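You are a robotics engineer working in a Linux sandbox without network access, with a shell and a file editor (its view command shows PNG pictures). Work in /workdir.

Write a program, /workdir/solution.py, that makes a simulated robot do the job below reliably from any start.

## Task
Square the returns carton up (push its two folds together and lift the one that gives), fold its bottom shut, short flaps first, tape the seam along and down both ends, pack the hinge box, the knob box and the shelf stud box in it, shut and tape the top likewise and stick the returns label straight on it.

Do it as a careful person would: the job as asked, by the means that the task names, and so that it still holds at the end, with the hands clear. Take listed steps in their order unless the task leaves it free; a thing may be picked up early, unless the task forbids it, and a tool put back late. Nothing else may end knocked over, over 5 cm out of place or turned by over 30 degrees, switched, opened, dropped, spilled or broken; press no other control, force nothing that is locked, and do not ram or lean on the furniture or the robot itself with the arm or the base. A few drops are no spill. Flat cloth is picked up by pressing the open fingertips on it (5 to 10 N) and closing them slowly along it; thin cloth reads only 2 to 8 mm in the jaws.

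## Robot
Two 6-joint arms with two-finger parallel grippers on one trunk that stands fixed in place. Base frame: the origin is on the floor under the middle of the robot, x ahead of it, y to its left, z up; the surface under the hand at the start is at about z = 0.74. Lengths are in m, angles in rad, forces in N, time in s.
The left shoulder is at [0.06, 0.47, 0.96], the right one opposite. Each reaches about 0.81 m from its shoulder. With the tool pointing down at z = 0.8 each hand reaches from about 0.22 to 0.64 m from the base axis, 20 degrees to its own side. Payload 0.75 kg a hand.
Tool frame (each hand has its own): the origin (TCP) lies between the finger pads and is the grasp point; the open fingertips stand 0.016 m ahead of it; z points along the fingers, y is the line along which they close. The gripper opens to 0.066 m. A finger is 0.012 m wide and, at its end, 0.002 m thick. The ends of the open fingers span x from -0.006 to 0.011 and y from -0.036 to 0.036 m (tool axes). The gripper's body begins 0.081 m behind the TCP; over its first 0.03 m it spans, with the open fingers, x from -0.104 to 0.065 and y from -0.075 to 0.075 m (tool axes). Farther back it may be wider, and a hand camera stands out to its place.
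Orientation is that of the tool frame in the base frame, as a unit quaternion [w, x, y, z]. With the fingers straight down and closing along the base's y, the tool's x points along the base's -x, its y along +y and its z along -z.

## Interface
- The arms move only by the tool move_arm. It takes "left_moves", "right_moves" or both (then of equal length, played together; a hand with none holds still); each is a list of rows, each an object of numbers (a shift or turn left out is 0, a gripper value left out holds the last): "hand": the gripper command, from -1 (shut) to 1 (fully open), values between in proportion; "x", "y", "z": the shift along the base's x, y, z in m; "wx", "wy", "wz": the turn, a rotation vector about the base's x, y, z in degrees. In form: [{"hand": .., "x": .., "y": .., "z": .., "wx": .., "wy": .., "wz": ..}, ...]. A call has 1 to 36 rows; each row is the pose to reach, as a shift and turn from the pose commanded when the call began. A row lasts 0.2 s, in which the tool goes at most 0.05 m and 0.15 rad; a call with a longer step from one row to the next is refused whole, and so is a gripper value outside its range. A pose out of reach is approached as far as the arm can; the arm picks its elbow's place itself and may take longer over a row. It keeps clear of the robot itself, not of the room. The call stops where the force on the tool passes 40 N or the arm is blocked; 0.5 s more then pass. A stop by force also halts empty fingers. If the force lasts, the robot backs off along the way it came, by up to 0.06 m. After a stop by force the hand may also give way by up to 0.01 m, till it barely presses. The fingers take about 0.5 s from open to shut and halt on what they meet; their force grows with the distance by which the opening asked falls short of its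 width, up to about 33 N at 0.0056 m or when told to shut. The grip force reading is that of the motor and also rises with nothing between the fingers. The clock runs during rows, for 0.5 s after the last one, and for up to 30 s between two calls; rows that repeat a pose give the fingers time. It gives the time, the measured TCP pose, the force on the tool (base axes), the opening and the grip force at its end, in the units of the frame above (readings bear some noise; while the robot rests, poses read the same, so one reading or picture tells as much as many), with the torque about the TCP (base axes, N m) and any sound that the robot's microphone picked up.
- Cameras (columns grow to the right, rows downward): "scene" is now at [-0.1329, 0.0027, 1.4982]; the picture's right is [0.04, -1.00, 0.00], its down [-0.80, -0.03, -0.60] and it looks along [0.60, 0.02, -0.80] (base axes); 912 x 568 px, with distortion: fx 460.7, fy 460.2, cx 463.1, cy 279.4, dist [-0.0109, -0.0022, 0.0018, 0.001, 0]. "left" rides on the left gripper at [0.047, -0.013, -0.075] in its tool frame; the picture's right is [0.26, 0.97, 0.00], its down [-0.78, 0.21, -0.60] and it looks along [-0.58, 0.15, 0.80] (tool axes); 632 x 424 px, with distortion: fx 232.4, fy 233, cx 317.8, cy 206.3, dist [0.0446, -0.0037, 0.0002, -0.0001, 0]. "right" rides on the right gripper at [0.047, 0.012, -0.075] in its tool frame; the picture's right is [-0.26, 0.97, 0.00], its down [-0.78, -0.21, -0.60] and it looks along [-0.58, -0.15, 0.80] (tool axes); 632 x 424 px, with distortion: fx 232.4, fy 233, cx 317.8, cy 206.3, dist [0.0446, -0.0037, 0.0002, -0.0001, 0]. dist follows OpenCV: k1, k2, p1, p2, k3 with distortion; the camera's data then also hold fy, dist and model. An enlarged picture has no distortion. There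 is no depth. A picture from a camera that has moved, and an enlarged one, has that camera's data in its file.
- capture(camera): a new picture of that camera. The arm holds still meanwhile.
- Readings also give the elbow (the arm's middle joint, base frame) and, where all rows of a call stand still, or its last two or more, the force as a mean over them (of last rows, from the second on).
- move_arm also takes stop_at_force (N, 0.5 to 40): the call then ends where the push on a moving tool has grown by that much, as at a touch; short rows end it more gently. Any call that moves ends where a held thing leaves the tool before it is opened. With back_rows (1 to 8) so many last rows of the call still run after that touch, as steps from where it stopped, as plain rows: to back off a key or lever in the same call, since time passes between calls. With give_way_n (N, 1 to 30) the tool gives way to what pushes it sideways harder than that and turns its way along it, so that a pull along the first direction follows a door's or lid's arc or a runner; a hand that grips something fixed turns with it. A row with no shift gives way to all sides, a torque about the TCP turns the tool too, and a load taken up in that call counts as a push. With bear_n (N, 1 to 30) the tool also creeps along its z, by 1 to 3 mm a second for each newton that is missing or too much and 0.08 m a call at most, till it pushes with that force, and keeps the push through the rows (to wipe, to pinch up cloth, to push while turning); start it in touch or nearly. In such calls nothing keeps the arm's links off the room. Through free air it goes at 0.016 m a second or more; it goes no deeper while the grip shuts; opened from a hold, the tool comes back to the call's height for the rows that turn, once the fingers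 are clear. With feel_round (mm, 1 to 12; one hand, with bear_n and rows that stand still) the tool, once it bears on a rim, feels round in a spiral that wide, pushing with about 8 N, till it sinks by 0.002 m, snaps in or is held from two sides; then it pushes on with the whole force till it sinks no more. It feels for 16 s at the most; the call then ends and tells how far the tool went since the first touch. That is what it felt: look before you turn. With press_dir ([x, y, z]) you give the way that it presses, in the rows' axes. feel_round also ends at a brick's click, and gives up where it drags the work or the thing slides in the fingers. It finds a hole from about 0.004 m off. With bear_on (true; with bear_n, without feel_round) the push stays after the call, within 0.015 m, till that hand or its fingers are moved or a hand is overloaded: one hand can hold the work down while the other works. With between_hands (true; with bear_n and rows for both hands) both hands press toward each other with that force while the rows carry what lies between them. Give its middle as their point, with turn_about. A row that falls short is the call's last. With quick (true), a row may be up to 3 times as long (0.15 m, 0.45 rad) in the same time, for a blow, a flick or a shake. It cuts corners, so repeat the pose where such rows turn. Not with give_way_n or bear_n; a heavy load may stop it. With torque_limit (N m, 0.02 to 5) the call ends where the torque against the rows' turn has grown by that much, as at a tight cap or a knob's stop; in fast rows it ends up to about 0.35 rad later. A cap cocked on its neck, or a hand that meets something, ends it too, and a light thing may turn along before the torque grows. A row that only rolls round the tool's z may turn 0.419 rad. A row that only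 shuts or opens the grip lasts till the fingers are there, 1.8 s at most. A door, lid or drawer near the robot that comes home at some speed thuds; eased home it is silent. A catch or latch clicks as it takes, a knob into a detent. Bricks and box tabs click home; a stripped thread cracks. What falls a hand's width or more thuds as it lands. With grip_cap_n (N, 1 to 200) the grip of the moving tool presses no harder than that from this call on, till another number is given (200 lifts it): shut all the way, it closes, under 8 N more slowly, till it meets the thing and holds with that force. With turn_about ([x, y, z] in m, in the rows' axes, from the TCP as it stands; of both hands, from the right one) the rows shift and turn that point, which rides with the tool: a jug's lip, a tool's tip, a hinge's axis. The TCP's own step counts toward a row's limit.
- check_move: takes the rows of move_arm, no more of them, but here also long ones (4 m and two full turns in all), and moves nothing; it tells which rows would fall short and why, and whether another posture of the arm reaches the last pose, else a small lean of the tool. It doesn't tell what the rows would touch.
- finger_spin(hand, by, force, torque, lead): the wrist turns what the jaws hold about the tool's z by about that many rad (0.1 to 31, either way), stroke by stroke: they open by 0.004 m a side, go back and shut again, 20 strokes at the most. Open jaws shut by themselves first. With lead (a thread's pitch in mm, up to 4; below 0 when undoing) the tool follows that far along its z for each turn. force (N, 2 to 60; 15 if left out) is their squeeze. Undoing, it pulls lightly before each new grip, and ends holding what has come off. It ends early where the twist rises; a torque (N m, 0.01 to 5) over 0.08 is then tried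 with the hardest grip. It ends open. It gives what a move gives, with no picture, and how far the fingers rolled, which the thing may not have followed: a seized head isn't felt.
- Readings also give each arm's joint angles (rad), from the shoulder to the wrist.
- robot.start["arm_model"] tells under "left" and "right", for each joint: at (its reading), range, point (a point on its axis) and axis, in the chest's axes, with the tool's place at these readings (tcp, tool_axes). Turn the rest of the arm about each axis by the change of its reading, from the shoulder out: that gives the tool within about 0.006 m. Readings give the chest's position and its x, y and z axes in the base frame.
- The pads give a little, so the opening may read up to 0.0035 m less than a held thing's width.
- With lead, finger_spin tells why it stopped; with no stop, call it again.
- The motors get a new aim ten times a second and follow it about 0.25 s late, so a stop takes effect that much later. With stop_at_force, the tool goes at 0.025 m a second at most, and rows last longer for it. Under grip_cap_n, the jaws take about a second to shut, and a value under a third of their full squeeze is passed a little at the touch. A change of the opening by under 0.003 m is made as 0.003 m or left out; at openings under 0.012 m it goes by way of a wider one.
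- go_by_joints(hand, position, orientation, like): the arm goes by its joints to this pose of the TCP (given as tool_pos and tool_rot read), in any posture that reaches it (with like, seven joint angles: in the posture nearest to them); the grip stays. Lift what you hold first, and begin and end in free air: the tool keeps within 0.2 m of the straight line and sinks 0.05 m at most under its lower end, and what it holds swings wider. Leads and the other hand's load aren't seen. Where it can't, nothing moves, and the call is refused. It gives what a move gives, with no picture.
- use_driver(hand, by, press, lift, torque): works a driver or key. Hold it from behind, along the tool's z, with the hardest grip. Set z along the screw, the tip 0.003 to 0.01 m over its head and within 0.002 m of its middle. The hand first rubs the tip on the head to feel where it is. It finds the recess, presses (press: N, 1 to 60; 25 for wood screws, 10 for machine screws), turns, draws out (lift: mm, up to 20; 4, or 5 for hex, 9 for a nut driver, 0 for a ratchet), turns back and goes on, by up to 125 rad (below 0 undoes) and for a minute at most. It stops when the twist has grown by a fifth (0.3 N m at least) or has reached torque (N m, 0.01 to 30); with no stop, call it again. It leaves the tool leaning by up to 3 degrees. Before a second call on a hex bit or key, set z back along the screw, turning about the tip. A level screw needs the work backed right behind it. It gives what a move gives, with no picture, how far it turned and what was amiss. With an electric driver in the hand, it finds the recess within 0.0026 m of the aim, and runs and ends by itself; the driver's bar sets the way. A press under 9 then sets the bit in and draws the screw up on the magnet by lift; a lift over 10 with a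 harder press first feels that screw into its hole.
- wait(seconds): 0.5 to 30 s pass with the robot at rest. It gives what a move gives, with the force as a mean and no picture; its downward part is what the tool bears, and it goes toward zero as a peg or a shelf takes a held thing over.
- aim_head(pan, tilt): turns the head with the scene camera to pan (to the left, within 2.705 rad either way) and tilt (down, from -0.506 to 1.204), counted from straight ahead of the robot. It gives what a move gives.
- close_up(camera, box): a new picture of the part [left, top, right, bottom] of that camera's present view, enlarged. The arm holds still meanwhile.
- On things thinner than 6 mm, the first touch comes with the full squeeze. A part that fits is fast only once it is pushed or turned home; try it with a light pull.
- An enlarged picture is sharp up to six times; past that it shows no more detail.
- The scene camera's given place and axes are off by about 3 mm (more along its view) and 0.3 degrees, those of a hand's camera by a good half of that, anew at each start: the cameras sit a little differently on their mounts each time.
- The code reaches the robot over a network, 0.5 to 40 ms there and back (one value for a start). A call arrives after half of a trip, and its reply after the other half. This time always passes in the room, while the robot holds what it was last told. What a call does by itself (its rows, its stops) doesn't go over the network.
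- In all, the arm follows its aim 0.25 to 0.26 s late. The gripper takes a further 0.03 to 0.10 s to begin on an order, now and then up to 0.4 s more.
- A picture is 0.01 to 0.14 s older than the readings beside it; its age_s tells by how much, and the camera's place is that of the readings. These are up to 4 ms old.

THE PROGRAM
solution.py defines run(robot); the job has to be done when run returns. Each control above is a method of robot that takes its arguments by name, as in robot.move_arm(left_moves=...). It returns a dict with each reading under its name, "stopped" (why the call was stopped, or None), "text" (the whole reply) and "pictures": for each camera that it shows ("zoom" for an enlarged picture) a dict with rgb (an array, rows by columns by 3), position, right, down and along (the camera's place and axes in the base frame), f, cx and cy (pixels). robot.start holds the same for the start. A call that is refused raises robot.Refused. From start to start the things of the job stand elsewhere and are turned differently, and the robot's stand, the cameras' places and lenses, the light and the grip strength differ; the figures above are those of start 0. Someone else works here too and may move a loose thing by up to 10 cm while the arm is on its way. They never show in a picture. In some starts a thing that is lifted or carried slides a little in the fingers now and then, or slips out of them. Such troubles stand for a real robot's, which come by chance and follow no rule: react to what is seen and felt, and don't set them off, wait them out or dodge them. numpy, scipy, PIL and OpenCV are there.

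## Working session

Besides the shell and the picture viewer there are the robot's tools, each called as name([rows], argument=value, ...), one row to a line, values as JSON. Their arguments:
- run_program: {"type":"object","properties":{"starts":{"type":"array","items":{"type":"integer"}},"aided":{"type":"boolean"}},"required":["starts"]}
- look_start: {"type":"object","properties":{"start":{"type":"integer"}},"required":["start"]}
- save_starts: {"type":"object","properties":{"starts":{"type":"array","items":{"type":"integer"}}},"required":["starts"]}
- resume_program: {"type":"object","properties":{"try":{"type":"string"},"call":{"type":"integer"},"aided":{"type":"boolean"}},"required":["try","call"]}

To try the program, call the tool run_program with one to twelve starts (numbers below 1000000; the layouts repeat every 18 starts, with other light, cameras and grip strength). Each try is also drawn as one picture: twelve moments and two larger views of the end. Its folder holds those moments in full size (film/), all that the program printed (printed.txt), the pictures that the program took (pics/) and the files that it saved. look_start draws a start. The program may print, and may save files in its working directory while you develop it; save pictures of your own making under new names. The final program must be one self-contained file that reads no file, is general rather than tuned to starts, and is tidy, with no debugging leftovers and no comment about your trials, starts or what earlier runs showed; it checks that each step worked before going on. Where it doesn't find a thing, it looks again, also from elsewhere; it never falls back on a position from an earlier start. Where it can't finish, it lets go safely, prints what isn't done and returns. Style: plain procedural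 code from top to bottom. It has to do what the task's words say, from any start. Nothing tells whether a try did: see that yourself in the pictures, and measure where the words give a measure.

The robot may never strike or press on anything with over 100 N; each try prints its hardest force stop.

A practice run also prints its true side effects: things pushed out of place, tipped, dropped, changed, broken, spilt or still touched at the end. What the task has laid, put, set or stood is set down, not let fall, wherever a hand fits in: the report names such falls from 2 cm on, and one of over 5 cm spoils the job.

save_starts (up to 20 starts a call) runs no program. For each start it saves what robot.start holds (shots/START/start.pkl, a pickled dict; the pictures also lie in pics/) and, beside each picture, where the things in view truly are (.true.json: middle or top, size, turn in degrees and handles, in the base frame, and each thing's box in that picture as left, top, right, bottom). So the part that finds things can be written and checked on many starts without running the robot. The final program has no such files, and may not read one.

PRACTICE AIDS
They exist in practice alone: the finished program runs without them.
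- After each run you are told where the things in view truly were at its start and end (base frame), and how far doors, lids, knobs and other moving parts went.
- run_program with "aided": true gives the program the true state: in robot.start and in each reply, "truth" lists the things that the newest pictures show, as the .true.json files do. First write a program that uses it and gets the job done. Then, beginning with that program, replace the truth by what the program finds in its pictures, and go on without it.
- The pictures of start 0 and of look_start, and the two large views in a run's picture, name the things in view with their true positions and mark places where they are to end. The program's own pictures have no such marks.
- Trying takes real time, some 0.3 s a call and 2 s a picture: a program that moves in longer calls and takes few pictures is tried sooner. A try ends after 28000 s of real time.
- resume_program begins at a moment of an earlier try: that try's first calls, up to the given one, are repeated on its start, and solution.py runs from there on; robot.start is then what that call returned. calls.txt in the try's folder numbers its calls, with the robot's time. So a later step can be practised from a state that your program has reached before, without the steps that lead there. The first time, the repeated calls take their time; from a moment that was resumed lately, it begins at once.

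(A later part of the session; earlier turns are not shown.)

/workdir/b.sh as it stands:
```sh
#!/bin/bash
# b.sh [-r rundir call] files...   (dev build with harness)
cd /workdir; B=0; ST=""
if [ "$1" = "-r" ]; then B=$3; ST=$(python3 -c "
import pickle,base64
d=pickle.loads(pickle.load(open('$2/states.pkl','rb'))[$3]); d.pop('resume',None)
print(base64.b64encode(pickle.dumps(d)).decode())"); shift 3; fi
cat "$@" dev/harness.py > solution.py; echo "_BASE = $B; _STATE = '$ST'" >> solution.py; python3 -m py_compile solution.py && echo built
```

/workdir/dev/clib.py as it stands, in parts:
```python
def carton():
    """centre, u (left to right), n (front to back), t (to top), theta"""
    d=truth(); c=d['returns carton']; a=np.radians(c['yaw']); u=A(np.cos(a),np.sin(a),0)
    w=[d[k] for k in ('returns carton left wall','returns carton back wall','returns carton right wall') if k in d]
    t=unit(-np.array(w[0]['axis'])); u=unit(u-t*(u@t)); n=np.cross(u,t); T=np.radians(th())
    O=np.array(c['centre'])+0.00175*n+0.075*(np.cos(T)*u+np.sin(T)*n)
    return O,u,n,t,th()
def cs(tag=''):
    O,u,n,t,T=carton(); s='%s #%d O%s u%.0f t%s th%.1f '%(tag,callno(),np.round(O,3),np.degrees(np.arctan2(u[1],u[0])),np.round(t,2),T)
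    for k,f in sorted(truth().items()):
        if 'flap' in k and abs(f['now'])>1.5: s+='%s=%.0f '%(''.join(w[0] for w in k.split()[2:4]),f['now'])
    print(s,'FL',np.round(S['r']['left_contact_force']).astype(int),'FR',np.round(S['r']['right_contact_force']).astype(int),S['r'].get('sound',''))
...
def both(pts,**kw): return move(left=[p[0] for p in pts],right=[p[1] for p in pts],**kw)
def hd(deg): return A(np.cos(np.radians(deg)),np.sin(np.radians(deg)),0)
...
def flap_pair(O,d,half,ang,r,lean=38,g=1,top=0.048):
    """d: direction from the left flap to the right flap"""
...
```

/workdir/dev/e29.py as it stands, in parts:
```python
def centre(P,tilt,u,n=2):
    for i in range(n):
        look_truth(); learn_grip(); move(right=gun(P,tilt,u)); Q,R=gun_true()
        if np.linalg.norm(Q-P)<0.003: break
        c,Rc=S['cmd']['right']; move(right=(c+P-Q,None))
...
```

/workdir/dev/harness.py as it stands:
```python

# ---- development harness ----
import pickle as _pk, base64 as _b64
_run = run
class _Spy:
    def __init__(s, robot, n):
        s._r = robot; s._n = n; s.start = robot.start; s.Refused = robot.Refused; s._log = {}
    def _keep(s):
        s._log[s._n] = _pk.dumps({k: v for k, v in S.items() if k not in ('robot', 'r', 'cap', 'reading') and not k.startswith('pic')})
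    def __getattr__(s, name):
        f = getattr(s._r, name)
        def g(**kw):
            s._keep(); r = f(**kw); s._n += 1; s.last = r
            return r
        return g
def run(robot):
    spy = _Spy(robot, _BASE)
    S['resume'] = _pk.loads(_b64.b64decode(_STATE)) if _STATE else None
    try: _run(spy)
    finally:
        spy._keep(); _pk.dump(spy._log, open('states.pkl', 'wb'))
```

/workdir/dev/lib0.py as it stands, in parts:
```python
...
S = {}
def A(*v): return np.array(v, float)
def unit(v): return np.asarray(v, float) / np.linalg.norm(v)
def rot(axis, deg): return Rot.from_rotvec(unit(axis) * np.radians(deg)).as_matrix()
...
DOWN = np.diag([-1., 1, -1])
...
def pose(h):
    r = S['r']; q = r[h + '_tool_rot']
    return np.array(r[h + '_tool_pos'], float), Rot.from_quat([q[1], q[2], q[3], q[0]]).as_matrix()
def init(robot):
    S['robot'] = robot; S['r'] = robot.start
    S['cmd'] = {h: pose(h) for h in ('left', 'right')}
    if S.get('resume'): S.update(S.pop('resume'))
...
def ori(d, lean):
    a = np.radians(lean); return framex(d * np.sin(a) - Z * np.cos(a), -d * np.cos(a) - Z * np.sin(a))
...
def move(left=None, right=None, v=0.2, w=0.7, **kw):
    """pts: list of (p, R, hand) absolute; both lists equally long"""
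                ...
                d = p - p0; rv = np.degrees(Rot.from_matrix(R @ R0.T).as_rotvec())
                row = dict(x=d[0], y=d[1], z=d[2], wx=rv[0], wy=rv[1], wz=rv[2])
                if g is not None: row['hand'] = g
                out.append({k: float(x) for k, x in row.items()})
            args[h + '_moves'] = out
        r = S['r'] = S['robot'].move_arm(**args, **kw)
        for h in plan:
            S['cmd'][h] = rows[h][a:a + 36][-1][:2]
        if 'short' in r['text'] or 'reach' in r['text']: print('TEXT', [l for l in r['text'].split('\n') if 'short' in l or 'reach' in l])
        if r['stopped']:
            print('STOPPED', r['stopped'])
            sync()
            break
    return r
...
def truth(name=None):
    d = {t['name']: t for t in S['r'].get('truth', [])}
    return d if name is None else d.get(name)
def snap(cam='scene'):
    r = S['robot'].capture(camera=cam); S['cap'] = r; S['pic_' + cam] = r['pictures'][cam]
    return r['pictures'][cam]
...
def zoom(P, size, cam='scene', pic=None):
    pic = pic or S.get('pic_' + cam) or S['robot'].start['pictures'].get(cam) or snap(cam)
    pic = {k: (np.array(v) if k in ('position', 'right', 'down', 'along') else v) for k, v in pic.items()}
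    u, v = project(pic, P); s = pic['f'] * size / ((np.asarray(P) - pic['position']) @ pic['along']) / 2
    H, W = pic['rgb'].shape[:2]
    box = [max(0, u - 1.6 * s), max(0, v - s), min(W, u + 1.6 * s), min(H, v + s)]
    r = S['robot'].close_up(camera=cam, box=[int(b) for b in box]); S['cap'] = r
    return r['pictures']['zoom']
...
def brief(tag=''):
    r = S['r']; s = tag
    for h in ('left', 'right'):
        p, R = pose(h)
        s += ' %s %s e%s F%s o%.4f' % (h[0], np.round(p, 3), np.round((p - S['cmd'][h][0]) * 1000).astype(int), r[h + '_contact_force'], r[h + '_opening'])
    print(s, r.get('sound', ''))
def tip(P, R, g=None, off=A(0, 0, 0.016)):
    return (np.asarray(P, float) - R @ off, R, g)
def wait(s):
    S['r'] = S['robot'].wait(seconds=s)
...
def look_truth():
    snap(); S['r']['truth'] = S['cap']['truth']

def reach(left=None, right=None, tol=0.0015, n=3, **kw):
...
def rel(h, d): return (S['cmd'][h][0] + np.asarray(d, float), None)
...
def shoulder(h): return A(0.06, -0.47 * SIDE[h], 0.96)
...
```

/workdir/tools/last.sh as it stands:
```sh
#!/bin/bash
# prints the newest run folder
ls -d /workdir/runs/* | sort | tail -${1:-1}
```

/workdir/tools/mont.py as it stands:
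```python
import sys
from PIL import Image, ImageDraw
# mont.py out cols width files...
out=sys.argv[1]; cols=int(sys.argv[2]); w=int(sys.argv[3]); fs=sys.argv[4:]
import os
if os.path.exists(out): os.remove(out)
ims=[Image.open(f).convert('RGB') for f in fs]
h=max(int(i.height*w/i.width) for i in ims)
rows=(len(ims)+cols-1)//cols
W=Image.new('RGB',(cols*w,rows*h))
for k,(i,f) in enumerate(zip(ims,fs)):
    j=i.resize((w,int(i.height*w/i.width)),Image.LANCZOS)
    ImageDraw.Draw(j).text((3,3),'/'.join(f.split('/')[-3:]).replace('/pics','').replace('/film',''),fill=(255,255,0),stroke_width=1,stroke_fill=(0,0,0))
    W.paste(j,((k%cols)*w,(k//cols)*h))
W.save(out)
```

```bash
cd /workdir
cat >> dev/clib.py <<'EOF'
def spread_pair(O,n,off,z,lean):
    return tip(A(O[0],O[1],z)+n*off,ori(-n,lean),1),tip(A(O[0],O[1],z)-n*off,ori(n,lean),1)
def upright():
    O,u,n,t,T=carton(); u=u*np.sign(u[0]); return O,u,np.cross(Z,u)
EOF
cat > dev/e34.py <<'EOF'
def pack(name,lean,off,uc,floor,slide=0):
    look_truth(); b=truth(name); c=A(*b['centre']); d=hd(b['yaw']); top=c[2]+b['size'][2]/2
    if d@unit(c-shoulder('left'))<0: d=-d
    P=A(c[0],c[1],top-0.02)+d*off; R=ori(d,lean)
    move(left=(pose('left')[0]*A(1,1,0)+Z*0.97,None)); move(left=tip(P*A(1,1,0)+Z*0.95,R,1)); reach(left=tip(P+Z*0.04,R,1)); move(left=rel('left',-Z*0.04),v=0.06)
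    move(left=[(None,None,-1)]*6,grip_cap_n=15); brief('grip'); z0=pose('left')[0][2]
    move(left=rel('left',Z*0.19)); brief('up'); look_truth(); print(truth(name))
    O,u,n=upright(); R=ori(u,lean); Q=A(O[0],O[1],top-0.02+floor)+u*(uc+off)
    reach(left=[tip(Q-u*slide+n*0.1+Z*0.17,R),tip(Q-u*slide+Z*0.15,R)]); b=truth(name); print('over',b and A(*b['centre'])-O)
    move(left=rel('left',-Z*0.135),v=0.1); cs('low')
    if slide: move(left=rel('left',u*slide),v=0.05)
    move(left=rel('left',-Z*0.015),v=0.03); brief('set'); cs(); w=S['r']['left_opening']
    move(left=[(None,None,(w+0.01)/0.033-1)]*3); move(left=rel('left',Z*0.16),v=0.1); look_truth(); print(name,truth(name) and (A(*truth(name)['centre'])-O,truth(name)['tilt'])); cs()
def run(robot):
    init(robot); look_truth(); O,u,n=upright()
    reach(*spread_pair(O,n,0.045,0.95,42)); both([spread_pair(O,n,0.045,0.895,42)],v=0.08); cs()
    both([spread_pair(O,n,*a) for a in ((0.09,0.89,40),(0.115,0.87,35),(0.12,0.845,32),(0.117,0.822,30))],v=0.08); cs('spread'); wait(3)
    both([spread_pair(O,n,0.13,0.95,35)]); cs('free')
    move(right=(A(0.35,-0.35,1.0),DOWN))
    pack('knob box',30,-0.024,0.064,0.007,0.03)
    pack('hinge box',20,0.03,-0.04,0.007)
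    pack('shelf stud box',20,0.0,-0.005,0.045)
    move(left=(A(0.35,0.25,1.0),None)); zoom(O,0.3,pic=snap())
EOF
./b.sh -r runs/050_start0 257 dev/lib0.py dev/clib.py dev/glib.py dev/e34.py; rm -f m.png
```

```text
built
```

resume_program(try="runs/050_start0", call=257, aided=true)

```text
start 0: the program crashed; ended at 482 s after 57 calls; force stops 2, the hardest at 49 N; side effects: rt carton left top is still touched; picture: runs/051_start0/film.png
truly, at the start (base frame, m): returns carton middle [0.375, -0.132, 0.742], turned -90.0 degrees; hinge box middle [0.338, 0.208, 0.759], turned -56.0 degrees; returns carton inside top [0.331, -0.133, 0.818], turned -90.0 degrees; knob box middle [0.325, 0.058, 0.759], turned 24.0 degrees; shelf stud box middle [0.531, 0.038, 0.754], turned 117.0 degrees; returns label middle [0.523, 0.204, 0.815], turned -117.0 degrees; returns carton left wall middle [0.375, -0.097, 0.748], turned to 2.0 degrees (shut 90.0, open 0.0); returns carton left bottom flap middle [0.29, -0.098, 0.748], turned to 0.0 degrees (shut 90.0, open 0.0); returns carton front bottom flap middle [0.287, -0.133, 0.742], turned to 0.0 degrees (shut 90.0, open 0.0); label feeder middle [0.546, 0.193, 0.777], turned -117.0 degrees; returns carton left top flap middle [0.46, -0.097, 0.748], turned to 0.0 degrees (shut 90.0, open 0.0); returns carton front top flap middle [0.464, -0.132, 0.742], turned to 0.0 degrees (shut 90.0, open 0.0); returns carton back wall middle [0.376, -0.282, 0.751], turned to 178.0 degrees (shut 90.0, open 0.0); returns carton back bottom flap middle [0.288, -0.283, 0.751], turned to 0.0 degrees (shut 90.0, open 0.0); returns carton back top flap middle [0.465, -0.282, 0.751], turned to 0.0 degrees (shut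 90.0, open 0.0)
truly, at the end (base frame, m): returns carton middle [0.385, -0.103, 0.81], turned -177.0 degrees; hinge box middle [0.315, 0.421, 0.759], turned 1.0 degrees; returns carton inside top [0.374, -0.027, 0.765], turned -177.0 degrees; knob box middle [0.292, 0.335, 0.759], turned 0.0 degrees; shelf stud box middle [0.531, 0.038, 0.754], turned 116.0 degrees; returns label middle [0.523, 0.204, 0.815], turned -117.0 degrees; returns carton left top flap middle [0.495, -0.02, 0.875], turned to 10.7 degrees (shut 90.0, open 0.0); returns carton left wall middle [0.488, -0.02, 0.791], turned to 87.5 degrees (shut 90.0, open 0.0); label feeder middle [0.546, 0.193, 0.777], turned -117.0 degrees; returns carton left bottom flap middle [0.443, -0.025, 0.751], turned to 90.1 degrees (shut 90.0, open 0.0); returns carton back top flap middle [0.381, 0.086, 0.875], turned to -64.7 degrees (shut 90.0, open 0.0); returns carton back wall middle [0.371, 0.05, 0.81], turned to 92.5 degrees (shut 90.0, open 0.0); returns carton back bottom flap middle [0.365, 0.012, 0.76], turned to 90.2 degrees (shut 90.0, open 0.0); returns carton front bottom flap middle [0.375, -0.065, 0.76], turned to 90.4 degrees (shut 90.0, open 0.0); returns carton front top flap middle [0.398, -0.136, 0.877], turned to -63.0 degrees (shut 90.0, open 0.0); returns carton right top flap middle [0.282, -0.03, 0.912], turned to 0.1 degrees (shut 90.0, open 0.0)
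truly, parts that move: returns carton left wall turns from 90 (shut) to 0 (open) degrees: 2 at the start, 2 to 87.6 on the way, 87.5 at the end; returns carton left bottom flap turns from 90 (shut) to 0 (open) degrees: 0 at the start, 0 to 90.1 on the way, 90.1 at the end; returns carton front bottom flap turns from 90 (shut) to 0 (open) degrees: 0 at the start, 0 to 90.4 on the way, 90.4 at the end; returns carton left top flap turns from 90 (shut) to 0 (open) degrees: 0 at the start, -2.5 to 13.5 on the way, 10.7 at the end; returns carton front top flap turns from 90 (shut) to 0 (open) degrees: 0 at the start, -111.9 to 1.6 on the way, -63 at the end; returns carton back wall turns from 90 (shut) to 0 (open) degrees: 178 at the start, 92.4 to 178 on the way, 92.5 at the end; returns carton back bottom flap turns from 90 (shut) to 0 (open) degrees: 0 at the start, 0 to 90.3 on the way, 90.2 at the end; returns carton back top flap turns from 90 (shut) to 0 (open) degrees: 0 at the start, -114.6 to 2.1 on the way, -64.7 at the end
rom this posture; short by 0.007 m and 0.0 rad)"]
STOPPED stopped in row 4 (left hand): the force on the tool passed its limit at 49 N (the readings are from after the stop); the commanded pose is now the measured one
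grip l [0.336 0.421 0.799] e[1 1 1] F[-0.2, 0.0, -0.2] o0.0000 r [ 0.347 -0.348  1.001] e[0 0 0] F[0.6, 0.3, 0.5] o0.0656 
up l [0.334 0.422 0.98 ] e[-2  2 -8] F[0.0, -0.8, -3.2] o0.0000 r [ 0.347 -0.348  1.001] e[0 0 0] F[0.9, 0.3, 0.5] o0.0656 
{'name': 'hinge box', 'centre': [0.315, 0.421, 0.759], 'size': [0.1, 0.052, 0.038], 'yaw': 1.0, 'tilt': 0, 'foot_top_z': [0.74, 0.778]}
over [-0.0634  0.4444 -0.033 ]
low #301 O[ 0.378 -0.023  0.792] u-179 t[-0. -0.  1.] th87.5 bb=90 bt=-65 fb=90 ft=-63 lb=90 rb=90  FL [ 1 -1  1] FR [1 0 0] 
set l [ 0.36  -0.024  0.798] e[ 0  3 -5] F[-0.1, -0.7, 0.5] o0.0000 r [ 0.347 -0.348  1.001] e[0 0 0] F[0.8, 0.8, 0.8] o0.0656 
 #302 O[ 0.378 -0.023  0.792] u-179 t[-0. -0.  1.] th87.5 bb=90 bt=-65 fb=90 ft=-63 lb=90 rb=90  FL [ 0 -1  0] FR [1 1 1] 
hinge box (array([-0.0634,  0.4444, -0.033 ]), 0)
 #305 O[ 0.378 -0.023  0.792] u-179 t[-0. -0.  1.] th87.5 bb=90 bt=-65 fb=90 ft=-63 rb=90  FL [ 0  0 -2] FR [ 0 -1  1] 
STOPPED stopped in row 1 (left hand): the force on the tool passed its limit at 48 N (the readings are from after the stop); the commanded pose is now the measured one
grip l [0.559 0.044 0.847] e[30  2 61] F[4.5, 4.0, 27.8] o0.0000 r [ 0.347 -0.348  1.001] e[0 0 0] F[0.3, 0.4, 0.3] o0.0656 
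Traceback (most recent call last):
  File "solution.py", line 313, in run
    try: _run(spy)
         ~~~~^^^^^
  File "solution.py", line 293, in run
    pack('shelf stud box',20,0.0,-0.005,0.045)
    ~~~~^^^^^^^^^^^^^^^^^^^^^^^^^^^^^^^^^^^^^^
  File "solution.py", line 278, in pack
    move(left=rel('left',Z*0.19)); brief('up'); look_truth(); print(truth(name))
    ~~~~^^^^^^^^^^^^^^^^^^^^^^^^^
  File "solution.py", line 51, in move
    if m < 0: raise RuntimeError('LIMIT %s row %d/%d p %s q %s m %.3f' % (h, i, N, np.round(rows[h][i][0], 3), np.round(q, 2), m))
              ^^^^^^^^^^^^^^^^^^^^^^^^^^^^^^^^^^^^^^^^^^^^^^^^^^^^^^^^^^^^^^^^^^^^^^^^^^^^^^^^^^^^^^^^^^^^^^^^^^^^^^^^^^^^^^^^^^^^
RuntimeError: LIMIT left row 4/5 p [0.529 0.043 0.976] q [ 0.69  1.    0.    0.27  0.14  1.56 -0.4 ] m -0.022
```

```bash
cd /workdir && head -16 runs/051_start0/printed.txt | cut -c1-330; sed -n 258,285p runs/051_start0/calls.txt | tr '\n' ';'; ls runs/051_start0/film; python3 tools/mont.py m.png 3 600 runs/051_start0/film/0[2-7]*
```

```text
 #263 O[ 0.38  -0.022  0.792] u-178 t[-0. -0.  1.] th87.5 bb=90 fb=90 lb=90 rb=90  FL [ 0 -2  7] FR [0 0 6] 
spread #264 O[ 0.379 -0.023  0.792] u-179 t[-0. -0.  1.] th87.5 bb=90 bt=-114 fb=90 ft=-111 lb=90 rb=90  FL [-3  1  6] FR [-2 -1  7] 
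free #266 O[ 0.378 -0.023  0.792] u-179 t[-0. -0.  1.] th87.5 bb=90 bt=-65 fb=90 ft=-63 rb=90  FL [ 0  0 -1] FR [ 0  1 -2] 
TEXT ["left hand out of reach, approached as far as the arm can: row 2 (row 2: the arm would meet the robot's body; short by 0.013 m and 0.0 rad)"]
grip l [0.258 0.337 0.802] e[ 0  0 41] F[0.1, 0.3, 1.3] o0.0000 r [ 0.347 -0.348  1.001] e[-3  2  1] F[-0.2, -0.3, -1.4] o0.0656 
up l [0.258 0.34  0.984] e[ 0  3 33] F[0.3, 0.6, -2.8] o0.0000 r [ 0.347 -0.348  1.001] e[-3  2  1] F[-0.4, -0.4, -2.4] o0.0656 
{'name': 'knob box', 'centre': [0.292, 0.335, 0.759], 'size': [0.08, 0.045, 0.038], 'yaw': 0.0, 'tilt': 0, 'foot_top_z': [0.74, 0.778]}
over [-0.0864  0.3584 -0.033 ]
low #281 O[ 0.378 -0.023  0.792] u-179 t[-0. -0.  1.] th87.5 bb=90 bt=-65 fb=90 ft=-63 lb=90 rb=90  FL [ 0 -2  2] FR [-1  0 -1] 
set l [ 0.41  -0.018  0.794] e[-3  3 35] F[-2.3, 2.9, 5.7] o0.0000 r [ 0.347 -0.348  1.001] e[-3  2  1] F[-1.5, -0.5, -1.3] o0.0656 
 #283 O[ 0.378 -0.023  0.792] u-179 t[-0. -0.  1.] th87.5 bb=90 bt=-65 fb=90 ft=-63 lb=90 rb=90  FL [-2  3  6] FR [-2  0 -1] 
knob box (array([-0.0864,  0.3584, -0.033 ]), 0)
 #286 O[ 0.378 -0.023  0.792] u-179 t[-0. -0.  1.] th87.5 bb=90 bt=-65 fb=90 ft=-63 lb=90  FL [-1  0 -2] FR [-1  1 -1] 
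TEXT ["left hand out of reach, approached as far as the arm can: row 4 (row 4: the arm can't take that pose from this posture; short by 0.007 m and 0.0 rad)"]
STOPPED stopped in row 4 (left hand): the force on the tool passed its limit at 49 N (the readings are from after the stop); the commanded pose is now the measured one
grip l [0.336 0.421 0.799] e[1 1 1] F[-0.2, 0.0, -0.2] o0.0000 r [ 0.347 -0.348  1.001] e[0 0 0] F[0.6, 0.3, 0.5] o0.0656 
258 400.8 s capture;259 402.0 s move_arm;260 402.9 s move_arm;261 403.6 s move_arm;262 404.3 s move_arm;263 405.8 s move_arm;264 408.2 s move_arm;265 411.7 s wait;266 413.0 s move_arm;267 416.2 s move_arm;268 416.2 s capture;269 417.0 s move_arm;270 419.7 s move_arm;271 421.1 s move_arm;272 422.0 s move_arm;273 422.9 s move_arm;274 427.6 s move_arm;275 429.2 s move_arm;276 429.2 s capture;277 432.0 s move_arm;278 432.7 s move_arm;279 433.4 s move_arm;280 434.2 s move_arm;281 436.2 s move_arm;282 437.3 s move_arm;283 438.4 s move_arm;284 439.8 s move_arm;285 441.9 s move_arm;00_372s.png
01_392s.png
02_401s.png
03_416s.png
04_429s.png
05_442s.png
06_442s.png
07_442s.png
08_457s.png
09_469s.png
10_469s.png
11_482s.png
```

View /workdir/m.png

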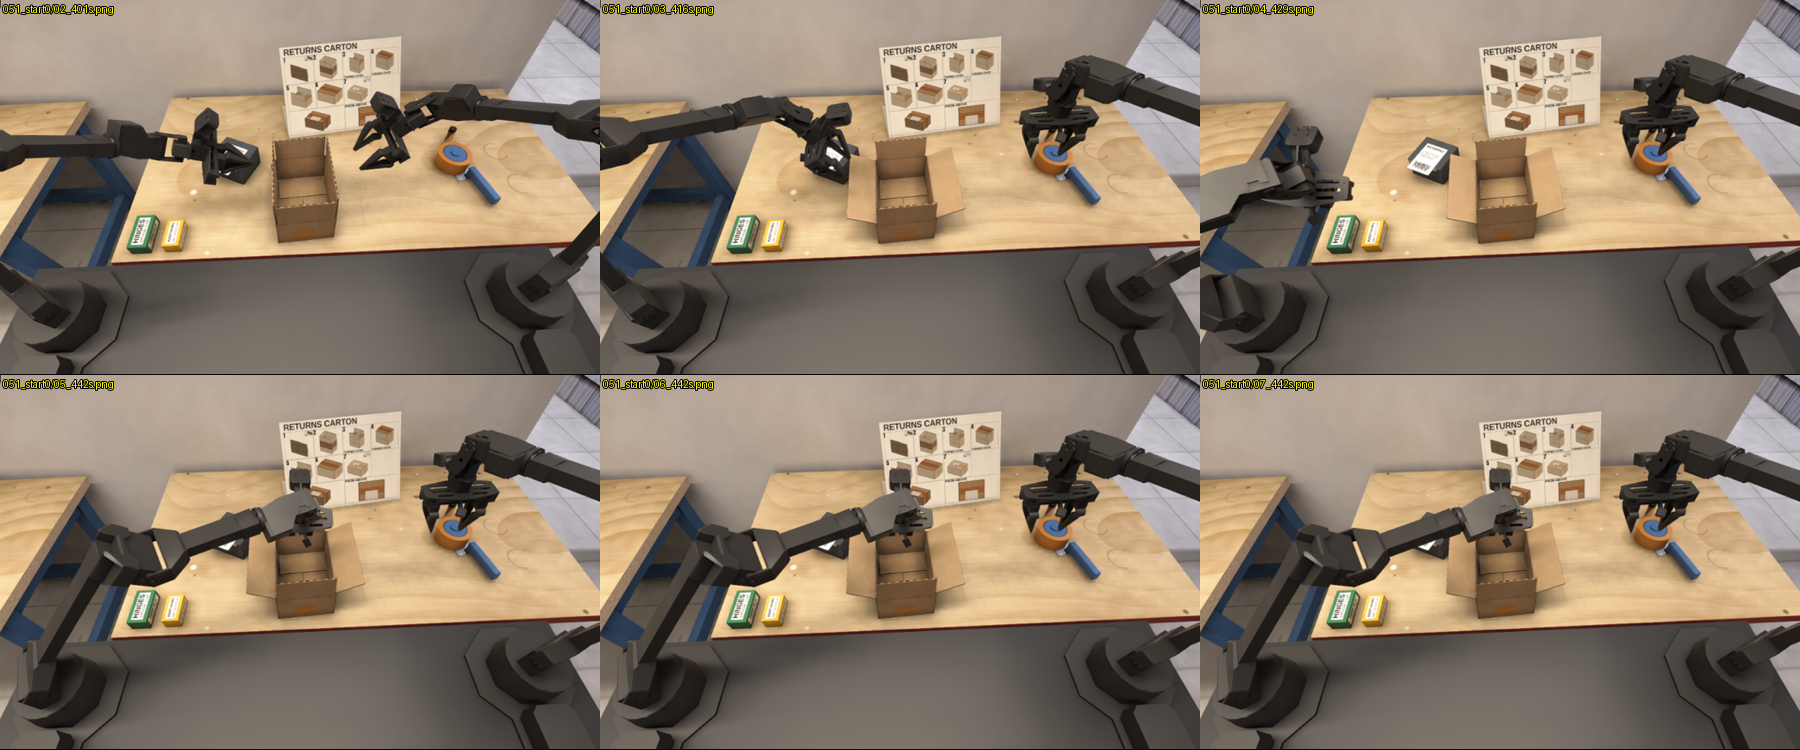

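```bash
cd /workdir
python3 - <<'EOF'
s=open('dev/lib0.py').read()
s=s.replace("""print('TEXT', [l for l in r['text'].split('\\n') if 'short' in l or 'reach' in l])""","""raise RuntimeError([l for l in r['text'].split('\\n') if 'short' in l or 'reach' in l])""")
open('dev/lib0.py','w').write(s)
s=open('dev/e34.py').read()
s=s[:s.index('def run')]+'''def repark(name,Q,yaw):
    look_truth(); b=truth(name); c=A(*b['centre']); R=ori(hd(b['yaw']),0); P=A(c[0],c[1],0.758)
    move(left=tip(P+Z*0.17,R,1)); reach(left=tip(P+Z*0.04,R,1)); move(left=rel('left',-Z*0.04),v=0.06)
    move(left=[(None,None,-1)]*6,grip_cap_n=15); R=ori(hd(yaw),0); Q=A(Q[0],Q[1],0.76)
    move(left=[rel('left',Z*0.07),tip(Q+Z*0.07,R),tip(Q,R)],v=0.15); move(left=[(None,None,1)]*3); move(left=rel('left',Z*0.12))
def run(robot):
    init(robot)
    repark('knob box',(0.27,0.26),-60); repark('hinge box',(0.38,0.38),-60)
    pack('knob box',30,-0.024,0.064,0.007,0.03)
    pack('hinge box',20,0.03,-0.04,0.007)
    move(left=(A(0.35,0.25,1.0),None)); zoom(carton()[0],0.3,pic=snap())
'''
open('dev/e34.py','w').write(s)
EOF
./b.sh -r runs/051_start0 267 dev/lib0.py dev/clib.py dev/glib.py dev/e34.py; rm -f m.png
```

```text
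built
```

resume_program(try="runs/051_start0", call=267, aided=true)

```text
start 0: the program crashed; ended at 454 s after 28 calls; force stops 0; side effects: none; picture: runs/052_start0/film.png
truly, at the start (base frame, m): returns carton middle [0.375, -0.132, 0.742], turned -90.0 degrees; hinge box middle [0.338, 0.208, 0.759], turned -56.0 degrees; returns carton inside top [0.331, -0.133, 0.818], turned -90.0 degrees; knob box middle [0.325, 0.058, 0.759], turned 24.0 degrees; shelf stud box middle [0.531, 0.038, 0.754], turned 117.0 degrees; returns label middle [0.523, 0.204, 0.815], turned -117.0 degrees; returns carton left wall middle [0.375, -0.097, 0.748], turned to 2.0 degrees (shut 90.0, open 0.0); returns carton left bottom flap middle [0.29, -0.098, 0.748], turned to 0.0 degrees (shut 90.0, open 0.0); returns carton front bottom flap middle [0.287, -0.133, 0.742], turned to 0.0 degrees (shut 90.0, open 0.0); label feeder middle [0.546, 0.193, 0.777], turned -117.0 degrees; returns carton left top flap middle [0.46, -0.097, 0.748], turned to 0.0 degrees (shut 90.0, open 0.0); returns carton front top flap middle [0.464, -0.132, 0.742], turned to 0.0 degrees (shut 90.0, open 0.0); returns carton back wall middle [0.376, -0.282, 0.751], turned to 178.0 degrees (shut 90.0, open 0.0); returns carton back bottom flap middle [0.288, -0.283, 0.751], turned to 0.0 degrees (shut 90.0, open 0.0); returns carton back top flap middle [0.465, -0.282, 0.751], turned to 0.0 degrees (shut 90.0, open 0.0)
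truly, at the end (base frame, m): returns carton middle [0.383, -0.1, 0.792], turned -179.0 degrees; hinge box middle [0.378, 0.384, 0.759], turned -61.0 degrees; knob box middle [0.273, 0.27, 0.759], turned -62.0 degrees; shelf stud box middle [0.531, 0.038, 0.754], turned 116.0 degrees; returns label middle [0.523, 0.204, 0.815], turned -117.0 degrees; returns carton back top flap middle [0.373, 0.088, 0.859], turned to -65.0 degrees (shut 90.0, open 0.0); returns carton front top flap middle [0.384, -0.134, 0.86], turned to -63.4 degrees (shut 90.0, open 0.0); returns carton back wall middle [0.373, 0.053, 0.792], turned to 92.5 degrees (shut 90.0, open 0.0); returns carton back bottom flap middle [0.374, 0.015, 0.742], turned to 90.3 degrees (shut 90.0, open 0.0); label feeder middle [0.546, 0.193, 0.777], turned -117.0 degrees; returns carton right wall middle [0.266, -0.026, 0.792], turned to 87.5 degrees (shut 90.0, open 0.0); returns carton right top flap middle [0.266, -0.026, 0.877], turned to 0.1 degrees (shut 90.0, open 0.0); blue tape gun middle [0.498, -0.538, 0.769], turned 13.0 degrees; returns carton left bottom flap middle [0.452, -0.023, 0.746], turned to 90.0 degrees (shut 90.0, open 0.0); returns carton front bottom flap middle [0.382, -0.062, 0.742], turned to 90.2 degrees (shut 90.0, open 0.0); returns carton left top flap middle [0.49, -0.021, 0.877], turned to 0.4 degrees (shut 90.0, open 0.0)
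truly, parts that move: returns carton left wall turns from 90 (shut) to 0 (open) degrees: 2 at the start, 2 to 87.5 on the way, 87.5 at the end; returns carton left bottom flap turns from 90 (shut) to 0 (open) degrees: 0 at the start, 0 to 90 on the way, 90 at the end; returns carton front bottom flap turns from 90 (shut) to 0 (open) degrees: 0 at the start, 0 to 90.2 on the way, 90.2 at the end; returns carton left top flap turns from 90 (shut) to 0 (open) degrees: 0 at the start, 0 to 0.4 on the way, 0.4 at the end; returns carton front top flap turns from 90 (shut) to 0 (open) degrees: 0 at the start, -111.9 to 1.1 on the way, -63.4 at the end; returns carton back wall turns from 90 (shut) to 0 (open) degrees: 178 at the start, 92.5 to 178 on the way, 92.5 at the end; returns carton back bottom flap turns from 90 (shut) to 0 (open) degrees: 0 at the start, 0 to 90.3 on the way, 90.3 at the end; returns carton back top flap turns from 90 (shut) to 0 (open) degrees: 0 at the start, -114.6 to 0 on the way, -65 at the end
Traceback (most recent call last):
  File "solution.py", line 314, in run
    try: _run(spy)
         ~~~~^^^^^
  File "solution.py", line 293, in run
    pack('knob box',30,-0.024,0.064,0.007,0.03)
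    ~~~~^^^^^^^^^^^^^^^^^^^^^^^^^^^^^^^^^^^^^^^
  File "solution.py", line 276, in pack
    move(left=(pose('left')[0]*A(1,1,0)+Z*0.97,None)); move(left=tip(P*A(1,1,0)+Z*0.95,R,1)); reach(left=tip(P+Z*0.04,R,1)); move(left=rel('left',-Z*0.04),v=0.06)
                                                                                                                             ~~~~^^^^^^^^^^^^^^^^^^^^^^^^^^^^^^^^^
  File "solution.py", line 65, in move
    if 'short' in r['text'] or 'reach' in r['text']: raise RuntimeError([l for l in r['text'].split('\n') if 'short' in l or 'reach' in l])
                                                     ^^^^^^^^^^^^^^^^^^^^^^^^^^^^^^^^^^^^^^^^^^^^^^^^^^^^^^^^^^^^^^^^^^^^^^^^^^^^^^^^^^^^^^
RuntimeError: ["left hand out of reach, approached as far as the arm can: row 4 (row 4: the arm would meet the robot's body; short by 0.01 m and 0.0 rad)"]
```

```bash
cd /workdir && cp $(ls $(tools/last.sh)/pics/*zoom.png | tail -1) m.png; head -c 700 $(tools/last.sh)/printed.txt
```

```text
Traceback (most recent call last):
  File "solution.py", line 314, in run
    try: _run(spy)
         ~~~~^^^^^
  File "solution.py", line 293, in run
    pack('knob box',30,-0.024,0.064,0.007,0.03)
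    ~~~~^^^^^^^^^^^^^^^^^^^^^^^^^^^^^^^^^^^^^^^
  File "solution.py", line 276, in pack
    move(left=(pose('left')[0]*A(1,1,0)+Z*0.97,None)); move(left=tip(P*A(1,1,0)+Z*0.95,R,1)); reach(left=tip(P+Z*0.04,R,1)); move(left=rel('left',-Z*0.04),v=0.06)
cp: missing destination file operand after 'm.png'
Try 'cp --help' for more information.
```

View /workdir/m.png

```text
The path /workdir/m.png does not exist. Please provide a valid path.
```

```bash
cd /workdir && sed -i "s/    repark('knob box',(0.27,0.26),-60); repark('hinge box',(0.38,0.38),-60)/    repark('knob box',(0.36,0.27),-70)/" dev/e34.py; tail -9 runs/052_start0/calls.txt | tr '\n' ';'; ./b.sh -r runs/052_start0 289 dev/lib0.py dev/clib.py dev/glib.py dev/e34.py
```

```text
287 446.9 s move_arm;288 446.9 s capture;289 447.9 s move_arm;290 449.2 s move_arm;291 450.6 s move_arm;292 451.4 s move_arm;293 452.1 s move_arm;294 452.8 s move_arm;295 454.1 s move_arm;built
```

resume_program(try="runs/052_start0", call=289, aided=true)

```text
start 0: the program ran to its end; ended at 510 s after 51 calls; force stops 0; side effects: none; picture: runs/053_start0/film.png
truly, at the start (base frame, m): returns carton middle [0.375, -0.132, 0.742], turned -90.0 degrees; hinge box middle [0.338, 0.208, 0.759], turned -56.0 degrees; returns carton inside top [0.331, -0.133, 0.818], turned -90.0 degrees; knob box middle [0.325, 0.058, 0.759], turned 24.0 degrees; shelf stud box middle [0.531, 0.038, 0.754], turned 117.0 degrees; returns label middle [0.523, 0.204, 0.815], turned -117.0 degrees; returns carton left wall middle [0.375, -0.097, 0.748], turned to 2.0 degrees (shut 90.0, open 0.0); returns carton left bottom flap middle [0.29, -0.098, 0.748], turned to 0.0 degrees (shut 90.0, open 0.0); returns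 carton front bottom flap middle [0.287, -0.133, 0.742], turned to 0.0 degrees (shut 90.0, open 0.0); label feeder middle [0.546, 0.193, 0.777], turned -117.0 degrees; returns carton left top flap middle [0.46, -0.097, 0.748], turned to 0.0 degrees (shut 90.0, open 0.0); returns carton front top flap middle [0.464, -0.132, 0.742], turned to 0.0 degrees (shut 90.0, open 0.0); returns carton back wall middle [0.376, -0.282, 0.751], turned to 178.0 degrees (shut 90.0, open 0.0); returns carton back bottom flap middle [0.288, -0.283, 0.751], turned to 0.0 degrees (shut 90.0, open 0.0); returns carton back top flap middle [0.465, -0.282, 0.751], turned to 0.0 degrees (shut 90.0, open 0.0)
truly, at the end (base frame, m): returns carton middle [0.383, -0.1, 0.792], turned -179.0 degrees; hinge box middle [0.344, -0.011, 0.766], turned 4.0 degrees; returns carton inside top [0.381, -0.023, 0.748], turned -179.0 degrees; knob box middle [0.442, -0.005, 0.766], turned 2.0 degrees; shelf stud box middle [0.531, 0.038, 0.754], turned 116.0 degrees; returns label middle [0.523, 0.204, 0.815], turned -117.0 degrees; returns carton back top flap middle [0.373, 0.088, 0.859], turned to -65.0 degrees (shut 90.0, open 0.0); returns carton front top flap middle [0.383, -0.134, 0.86], turned to -63.3 degrees (shut 90.0, open 0.0); returns carton back wall middle [0.373, 0.053, 0.792], turned to 92.5 degrees (shut 90.0, open 0.0); label feeder middle [0.546, 0.193, 0.777], turned -117.0 degrees; returns carton right top flap middle [0.266, -0.026, 0.877], turned to 0.1 degrees (shut 90.0, open 0.0); returns carton left top flap middle [0.49, -0.021, 0.877], turned to 0.4 degrees (shut 90.0, open 0.0); blue tape gun middle [0.498, -0.538, 0.769], turned 13.0 degrees; returns carton back bottom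 flap middle [0.374, 0.015, 0.742], turned to 90.1 degrees (shut 90.0, open 0.0); returns carton right wall middle [0.266, -0.025, 0.792], turned to 87.5 degrees (shut 90.0, open 0.0); returns carton left wall middle [0.49, -0.021, 0.792], turned to 87.5 degrees (shut 90.0, open 0.0)
truly, parts that move: returns carton left wall turns from 90 (shut) to 0 (open) degrees: 2 at the start, 2 to 87.5 on the way, 87.5 at the end; returns carton left bottom flap turns from 90 (shut) to 0 (open) degrees: 0 at the start, 0 to 90 on the way, 89.8 at the end; returns carton front bottom flap turns from 90 (shut) to 0 (open) degrees: 0 at the start, 0 to 90.2 on the way, 90.1 at the end; returns carton left top flap turns from 90 (shut) to 0 (open) degrees: 0 at the start, 0 to 0.4 on the way, 0.4 at the end; returns carton front top flap turns from 90 (shut) to 0 (open) degrees: 0 at the start, -63.4 to 0 on the way, -63.3 at the end; returns carton back wall turns from 90 (shut) to 0 (open) degrees: 178 at the start, 92.5 to 178 on the way, 92.5 at the end; returns carton back bottom flap turns from 90 (shut) to 0 (open) degrees: 0 at the start, 0 to 90.3 on the way, 90.1 at the end; returns carton back top flap turns from 90 (shut) to 0 (open) degrees: 0 at the start, -73.9 to 0 on the way, -65 at the end
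grip l [0.355 0.296 0.772] e[-2  2  5] F[-1.8, 0.4, 0.1] o0.0442 r [ 0.347 -0.348  1.001] e[-3  2  1] F[-1.7, 0.7, -1.6] o0.0656 
up l [0.351 0.297 0.952] e[-6  3 -5] F[-0.2, 0.7, -3.3] o0.0442 r [ 0.347 -0.348  1.001] e[-3  2  1] F[-1.1, 0.6, -1.4] o0.0656 
{'name': 'knob box', 'centre': [0.357, 0.273, 0.935], 'size': [0.08, 0.045, 0.038], 'yaw': -73.0, 'tilt': 3, 'foot_top_z': [0.914, 0.956]}
over [0.0336 0.0104 0.111 ]
low #314 O[ 0.378 -0.023  0.792] u-179 t[-0. -0.  1.] th87.5 bb=90 bt=-65 fb=90 ft=-63 lb=90 rb=90  FL [ 1 -2  0] FR [ 0  0 -2] 
set l [ 0.411 -0.019  0.792] e[-3  3  6] F[-5.6, 5.0, 9.9] o0.0442 r [ 0.347 -0.348  1.001] e[-3  2  1] F[-0.8, -0.4, -1.3] o0.0656 
 #316 O[ 0.378 -0.023  0.792] u-179 t[-0. -0.  1.] th87.5 bb=90 bt=-74 fb=90 ft=-63 lb=90 rb=90  FL [-6  5 10] FR [-1  0 -1] 
knob box (array([ 0.0636,  0.0184, -0.026 ]), 0)
 #319 O[ 0.378 -0.023  0.792] u-179 t[-0. -0.  1.] th87.5 bb=90 bt=-65 fb=90 ft=-63 lb=90 rb=90  FL [ 0  0 -1] FR [-1  0 -1] 
grip l [0.388 0.364 0.771] e[0 1 7] F[0.4, -0.2, 3.0] o0.0512 r [ 0.347 -0.348  1.001] e[-3  2  1] F[-1.0, 0.1, -2.1] o0.0656 
up l [0.382 0.364 0.948] e[-6  1 -7] F[0.4, 0.6, -3.7] o0.0512 r [ 0.347 -0.348  1.001] e[-3  2  1] F[-1.1, 0.2, -1.7] o0.0656 
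{'name': 'hinge box', 'centre': [0.369, 0.388, 0.936], 'size': [0.1, 0.052, 0.038], 'yaw': -62.0, 'tilt': 2, 'foot_top_z': [0.914, 0.957]}
over [-0.0374  0.0074  0.123 ]
low #333 O[ 0.378 -0.023  0.792] u-179 t[-0. -0.  1.] th87.5 bb=90 bt=-65 fb=90 ft=-63 lb=90 rb=90  FL [ 0 -1  0] FR [-2  0 -1] 
set l [ 0.362 -0.023  0.799] e[-4 -1  0] F[-0.7, -0.5, 0.0] o0.0512 r [ 0.347 -0.348  1.001] e[-3  2  1] F[-1.2, -0.5, -0.8] o0.0656 
 #334 O[ 0.378 -0.023  0.792] u-179 t[-0. -0.  1.] th87.5 bb=90 bt=-65 fb=90 ft=-63 lb=90 rb=90  FL [-1  0  0] FR [-1  0 -1] 
hinge box (array([-0.0344,  0.0124, -0.026 ]), 4)
 #337 O[ 0.378 -0.023  0.792] u-179 t[-0. -0.  1.] th87.5 bb=90 bt=-65 fb=90 ft=-63 rb=90  FL [-1  1 -2] FR [-1  0 -2]
```

```bash
cd /workdir; cat dev/e15.py dev/e16.py | head -30
cat > dev/e35.py <<'EOF'
def short_top(O,u,ang,r,lean):
    a=np.radians(ang); n=np.cross(Z,u); out=[]
    for s,d in ((-1,rot(Z,25)@-n),(1,rot(Z,10)@n)):
        H=O+Z*0.0475+u*s*0.11; e=-u*s
        P=H+r*(e*np.sin(a)+Z*np.cos(a))+0.006*(-e*np.cos(a)+Z*np.sin(a))
        out.append(tip(P,ori(d,lean),-1))
    return out
def long_pair(O,n,off,z,lean):
    return tip(A(O[0],O[1],z)+n*off,ori(-n,lean),1),tip(A(O[0],O[1],z)-n*off,ori(n,lean),1)
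def run(robot):
    init(robot); look_truth(); O,u,n=upright()
    L,R=short_top(O,u,-22,0.06,35)
    reach((L[0]+Z*0.06,)+L[1:],(R[0]+Z*0.06,)+R[1:]); both([short_top(O,u,-22,0.06,35)],v=0.1); cs()
    both([short_top(O,u,a,0.06,35) for a in (0,20,40,60)],v=0.08); cs()
    both([short_top(O,u,a,r,l) for a,r,l in ((80,0.055,32),(100,0.05,28),(120,0.047,24),(140,0.045,20),(160,0.045,20))],v=0.06); cs(); wait(20); cs()
    both([short_top(O,u,a,r,l) for a,r,l in ((120,0.047,24),(80,0.055,32),(20,0.12,35))]); cs('free'); O,u,n=upright()
    both([long_pair(O,n,0.17,0.97,55)]); reach(*long_pair(O,n,0.17,0.855,55)); cs()
    both([long_pair(O,n,*a) for a in ((0.135,0.86,55),(0.11,0.89,55))],v=0.08); cs()
    both([flap_pair(O,-n,0.075,a,0.06,55,top=0.0515) for a in (0,20,40,60)],v=0.08); cs()
    both([flap_pair(O,-n,0.075,a,0.058,55,top=0.0515) for a in (80,95)],v=0.05); cs(); zoom(O,0.3,pic=snap())
EOF
./b.sh -r runs/053_start0 340 dev/lib0.py dev/clib.py dev/glib.py dev/e35.py
```

```text
def run(robot):
    init(robot); look_truth()
    O,u,n,t,T=carton(); F=lambda *a: flap_pair(O,u,0.11,*a)
    for hold in (30,30):
        both([F(75,0.05),F(110,0.042),F(135,0.04,34),F(178,0.042,22)],v=0.08); cs('deep'); t0=time.time(); wait(hold); print('real',time.time()-t0)
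        both([F(100,0.04),F(70,0.045),F(35,0.06)],v=0.1); cs('  released')
    move(left=rel('left',A(0,0.08,0.03)),right=rel('right',A(0,-0.08,0.03)))
    O,u,n,t,T=carton()
    L,R=spin_pair(O,-90,0.025,0.85,0)
    move(left=[(L[0]+A(0,0.08,0.1),L[1],-1),(L[0]+A(0,0.06,0.0),L[1])],right=[(R[0]+A(0,-0.08,0.1),R[1],-1),(R[0]+A(0,-0.06,0.0),R[1])]); reach(left=L,right=R); cs('pre')
    for az in (-90,-60,-30,0):
        both([spin_pair(O,a,0,0.85,(a+90)/90) for a in ([az] if az==-90 else [az-15,az])],v=0.08); cs(str(az))
    both([spin_pair(O,0,0.04,0.85,1)]); cs('off'); zoom(O+Z*0.05,0.3)
    move(left=rel('left',Z*0.12),right=rel('right',Z*0.12))
    O,u,n,t,T=carton(); d=-n; G=lambda *a: flap_pair(O,d,0.075,*a,top=0.05)
    L,R=G(-35,0.064,45); reach(left=L,right=R); cs('pre')
    for ang,r in ((0,0.064),(20,0.062),(35,0.06),(50,0.056),(65,0.052),(80,0.048),(95,0.045),(105,0.045)):
        r=both([G(ang,r,45+ang/10)],v=0.06); cs(str(ang))
        if r['stopped']: break
    zoom(O+Z*0.05,0.3)
def run(robot):
    init(robot); look_truth()
    O,u,n,t,T=carton(); d=-n; top=O[2]+0.054
    C=A(O[0],O[1],top); E=A(0.011,0,0.016)
    move(right=tip(C+d*0.03-Z*0.012,ori(-d,55),1,E),left=tip(C-d*0.03-Z*0.012,ori(d,55),1,E),v=0.05); cs('shut')
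    move(right=tip(C+d*0.04-Z*0.012,ori(-d,55),1,E),left=tip(C-d*0.03-Z*0.008,ori(d,66),1,E),v=0.05); cs('shut')
    move(left=tip(C+d*0.014-u*0.045-Z*0.004,ori(d,66),0,E),v=0.05); cs('slide')
    move(left=tip(C+d*0.014-u*0.045-Z*0.016,ori(d,66),0,E),v=0.05); cs('press'); brief()
    move(right=rel('right',A(0,-0.05,0.06))); cs('alone'); zoom(C,0.25)
    move(right=(A(0.3,-0.35,1.05),DOWN,1)); look_truth()
built
```

resume_program(try="runs/053_start0", call=340, aided=true)

```text
start 0: the program crashed; ended at 510 s after 1 calls; force stops 0; side effects: none; picture: runs/054_start0/film.png
truly, at the start (base frame, m): returns carton middle [0.375, -0.132, 0.742], turned -90.0 degrees; hinge box middle [0.338, 0.208, 0.759], turned -56.0 degrees; returns carton inside top [0.331, -0.133, 0.818], turned -90.0 degrees; knob box middle [0.325, 0.058, 0.759], turned 24.0 degrees; shelf stud box middle [0.531, 0.038, 0.754], turned 117.0 degrees; returns label middle [0.523, 0.204, 0.815], turned -117.0 degrees; returns carton left wall middle [0.375, -0.097, 0.748], turned to 2.0 degrees (shut 90.0, open 0.0); returns carton left bottom flap middle [0.29, -0.098, 0.748], turned to 0.0 degrees (shut 90.0, open 0.0); returns carton front bottom flap middle [0.287, -0.133, 0.742], turned to 0.0 degrees (shut 90.0, open 0.0); label feeder middle [0.546, 0.193, 0.777], turned -117.0 degrees; returns carton left top flap middle [0.46, -0.097, 0.748], turned to 0.0 degrees (shut 90.0, open 0.0); returns carton front top flap middle [0.464, -0.132, 0.742], turned to 0.0 degrees (shut 90.0, open 0.0); returns carton back wall middle [0.376, -0.282, 0.751], turned to 178.0 degrees (shut 90.0, open 0.0); returns carton back bottom flap middle [0.288, -0.283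, 0.751], turned to 0.0 degrees (shut 90.0, open 0.0); returns carton back top flap middle [0.465, -0.282, 0.751], turned to 0.0 degrees (shut 90.0, open 0.0)
truly, at the end (base frame, m): returns carton middle [0.383, -0.1, 0.792], turned -179.0 degrees; hinge box middle [0.344, -0.011, 0.766], turned 4.0 degrees; returns carton inside top [0.381, -0.023, 0.748], turned -179.0 degrees; knob box middle [0.442, -0.005, 0.766], turned 2.0 degrees; shelf stud box middle [0.531, 0.038, 0.754], turned 116.0 degrees; returns label middle [0.523, 0.204, 0.815], turned -117.0 degrees; returns carton back top flap middle [0.373, 0.088, 0.859], turned to -65.0 degrees (shut 90.0, open 0.0); returns carton front top flap middle [0.383, -0.134, 0.86], turned to -63.3 degrees (shut 90.0, open 0.0); returns carton back wall middle [0.373, 0.053, 0.792], turned to 92.5 degrees (shut 90.0, open 0.0); label feeder middle [0.546, 0.193, 0.777], turned -117.0 degrees; returns carton right top flap middle [0.266, -0.026, 0.877], turned to 0.1 degrees (shut 90.0, open 0.0); returns carton left top flap middle [0.49, -0.021, 0.877], turned to 0.4 degrees (shut 90.0, open 0.0); blue tape gun middle [0.498, -0.538, 0.769], turned 13.0 degrees; returns carton back bottom flap middle [0.374, 0.015, 0.742], turned to 90.1 degrees (shut 90.0, open 0.0); returns carton right wall middle [0.266, -0.025, 0.792], turned to 87.5 degrees (shut 90.0, open 0.0); returns carton left wall middle [0.49, -0.021, 0.792], turned to 87.5 degrees (shut 90.0, open 0.0)
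truly, parts that move: returns carton left wall turns from 90 (shut) to 0 (open) degrees: 2 at the start, 2 to 87.5 on the way, 87.5 at the end; returns carton left bottom flap turns from 90 (shut) to 0 (open) degrees: 0 at the start, 0 to 90 on the way, 89.8 at the end; returns carton front bottom flap turns from 90 (shut) to 0 (open) degrees: 0 at the start, 0 to 90.2 on the way, 90.1 at the end; returns carton left top flap turns from 90 (shut) to 0 (open) degrees: 0 at the start, 0 to 0.4 on the way, 0.4 at the end; returns carton front top flap turns from 90 (shut) to 0 (open) degrees: 0 at the start, -63.4 to 0 on the way, -63.3 at the end; returns carton back wall turns from 90 (shut) to 0 (open) degrees: 178 at the start, 92.5 to 178 on the way, 92.5 at the end; returns carton back bottom flap turns from 90 (shut) to 0 (open) degrees: 0 at the start, 0 to 90.3 on the way, 90.1 at the end; returns carton back top flap turns from 90 (shut) to 0 (open) degrees: 0 at the start, -73.9 to 0 on the way, -65 at the end
Traceback (most recent call last):
  File "solution.py", line 310, in run
    try: _run(spy)
         ~~~~^^^^^
  File "solution.py", line 284, in run
    reach((L[0]+Z*0.06,)+L[1:],(R[0]+Z*0.06,)+R[1:]); both([short_top(O,u,-22,0.06,35)],v=0.1); cs()
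    ~~~~~^^^^^^^^^^^^^^^^^^^^^^^^^^^^^^^^^^^^^^^^^^^
  File "solution.py", line 138, in reach
    move(left, right, **kw)
    ~~~~^^^^^^^^^^^^^^^^^^^
  File "solution.py", line 51, in move
    if m < 0: raise RuntimeError('LIMIT %s row %d/%d p %s q %s m %.3f' % (h, i, N, np.round(rows[h][i][0], 3), np.round(q, 2), m))
              ^^^^^^^^^^^^^^^^^^^^^^^^^^^^^^^^^^^^^^^^^^^^^^^^^^^^^^^^^^^^^^^^^^^^^^^^^^^^^^^^^^^^^^^^^^^^^^^^^^^^^^^^^^^^^^^^^^^^
RuntimeError: LIMIT right row 13/14 p [ 0.518 -0.03   0.966] q [ 0.6   1.05  0.    0.28  0.56  1.55 -1.1 ] m -0.014
```

```bash
cd /workdir && python3 - <<'EOF'
s=open('dev/e35.py').read()
s=s.replace("(1,rot(Z,10)@n)","(1,rot(Z,-8)@n)").replace("-22,0.06,35","-22,0.06,45").replace("0.06,35) for a in (0,20,40,60)","0.06,45-a/6) for a in (0,20,40,60)").replace("Z*0.06,)","Z*0.045,)")
open('dev/e35.py','w').write(s)
EOF
./b.sh -r runs/053_start0 340 dev/lib0.py dev/clib.py dev/glib.py dev/e35.py
```

```text
built
```

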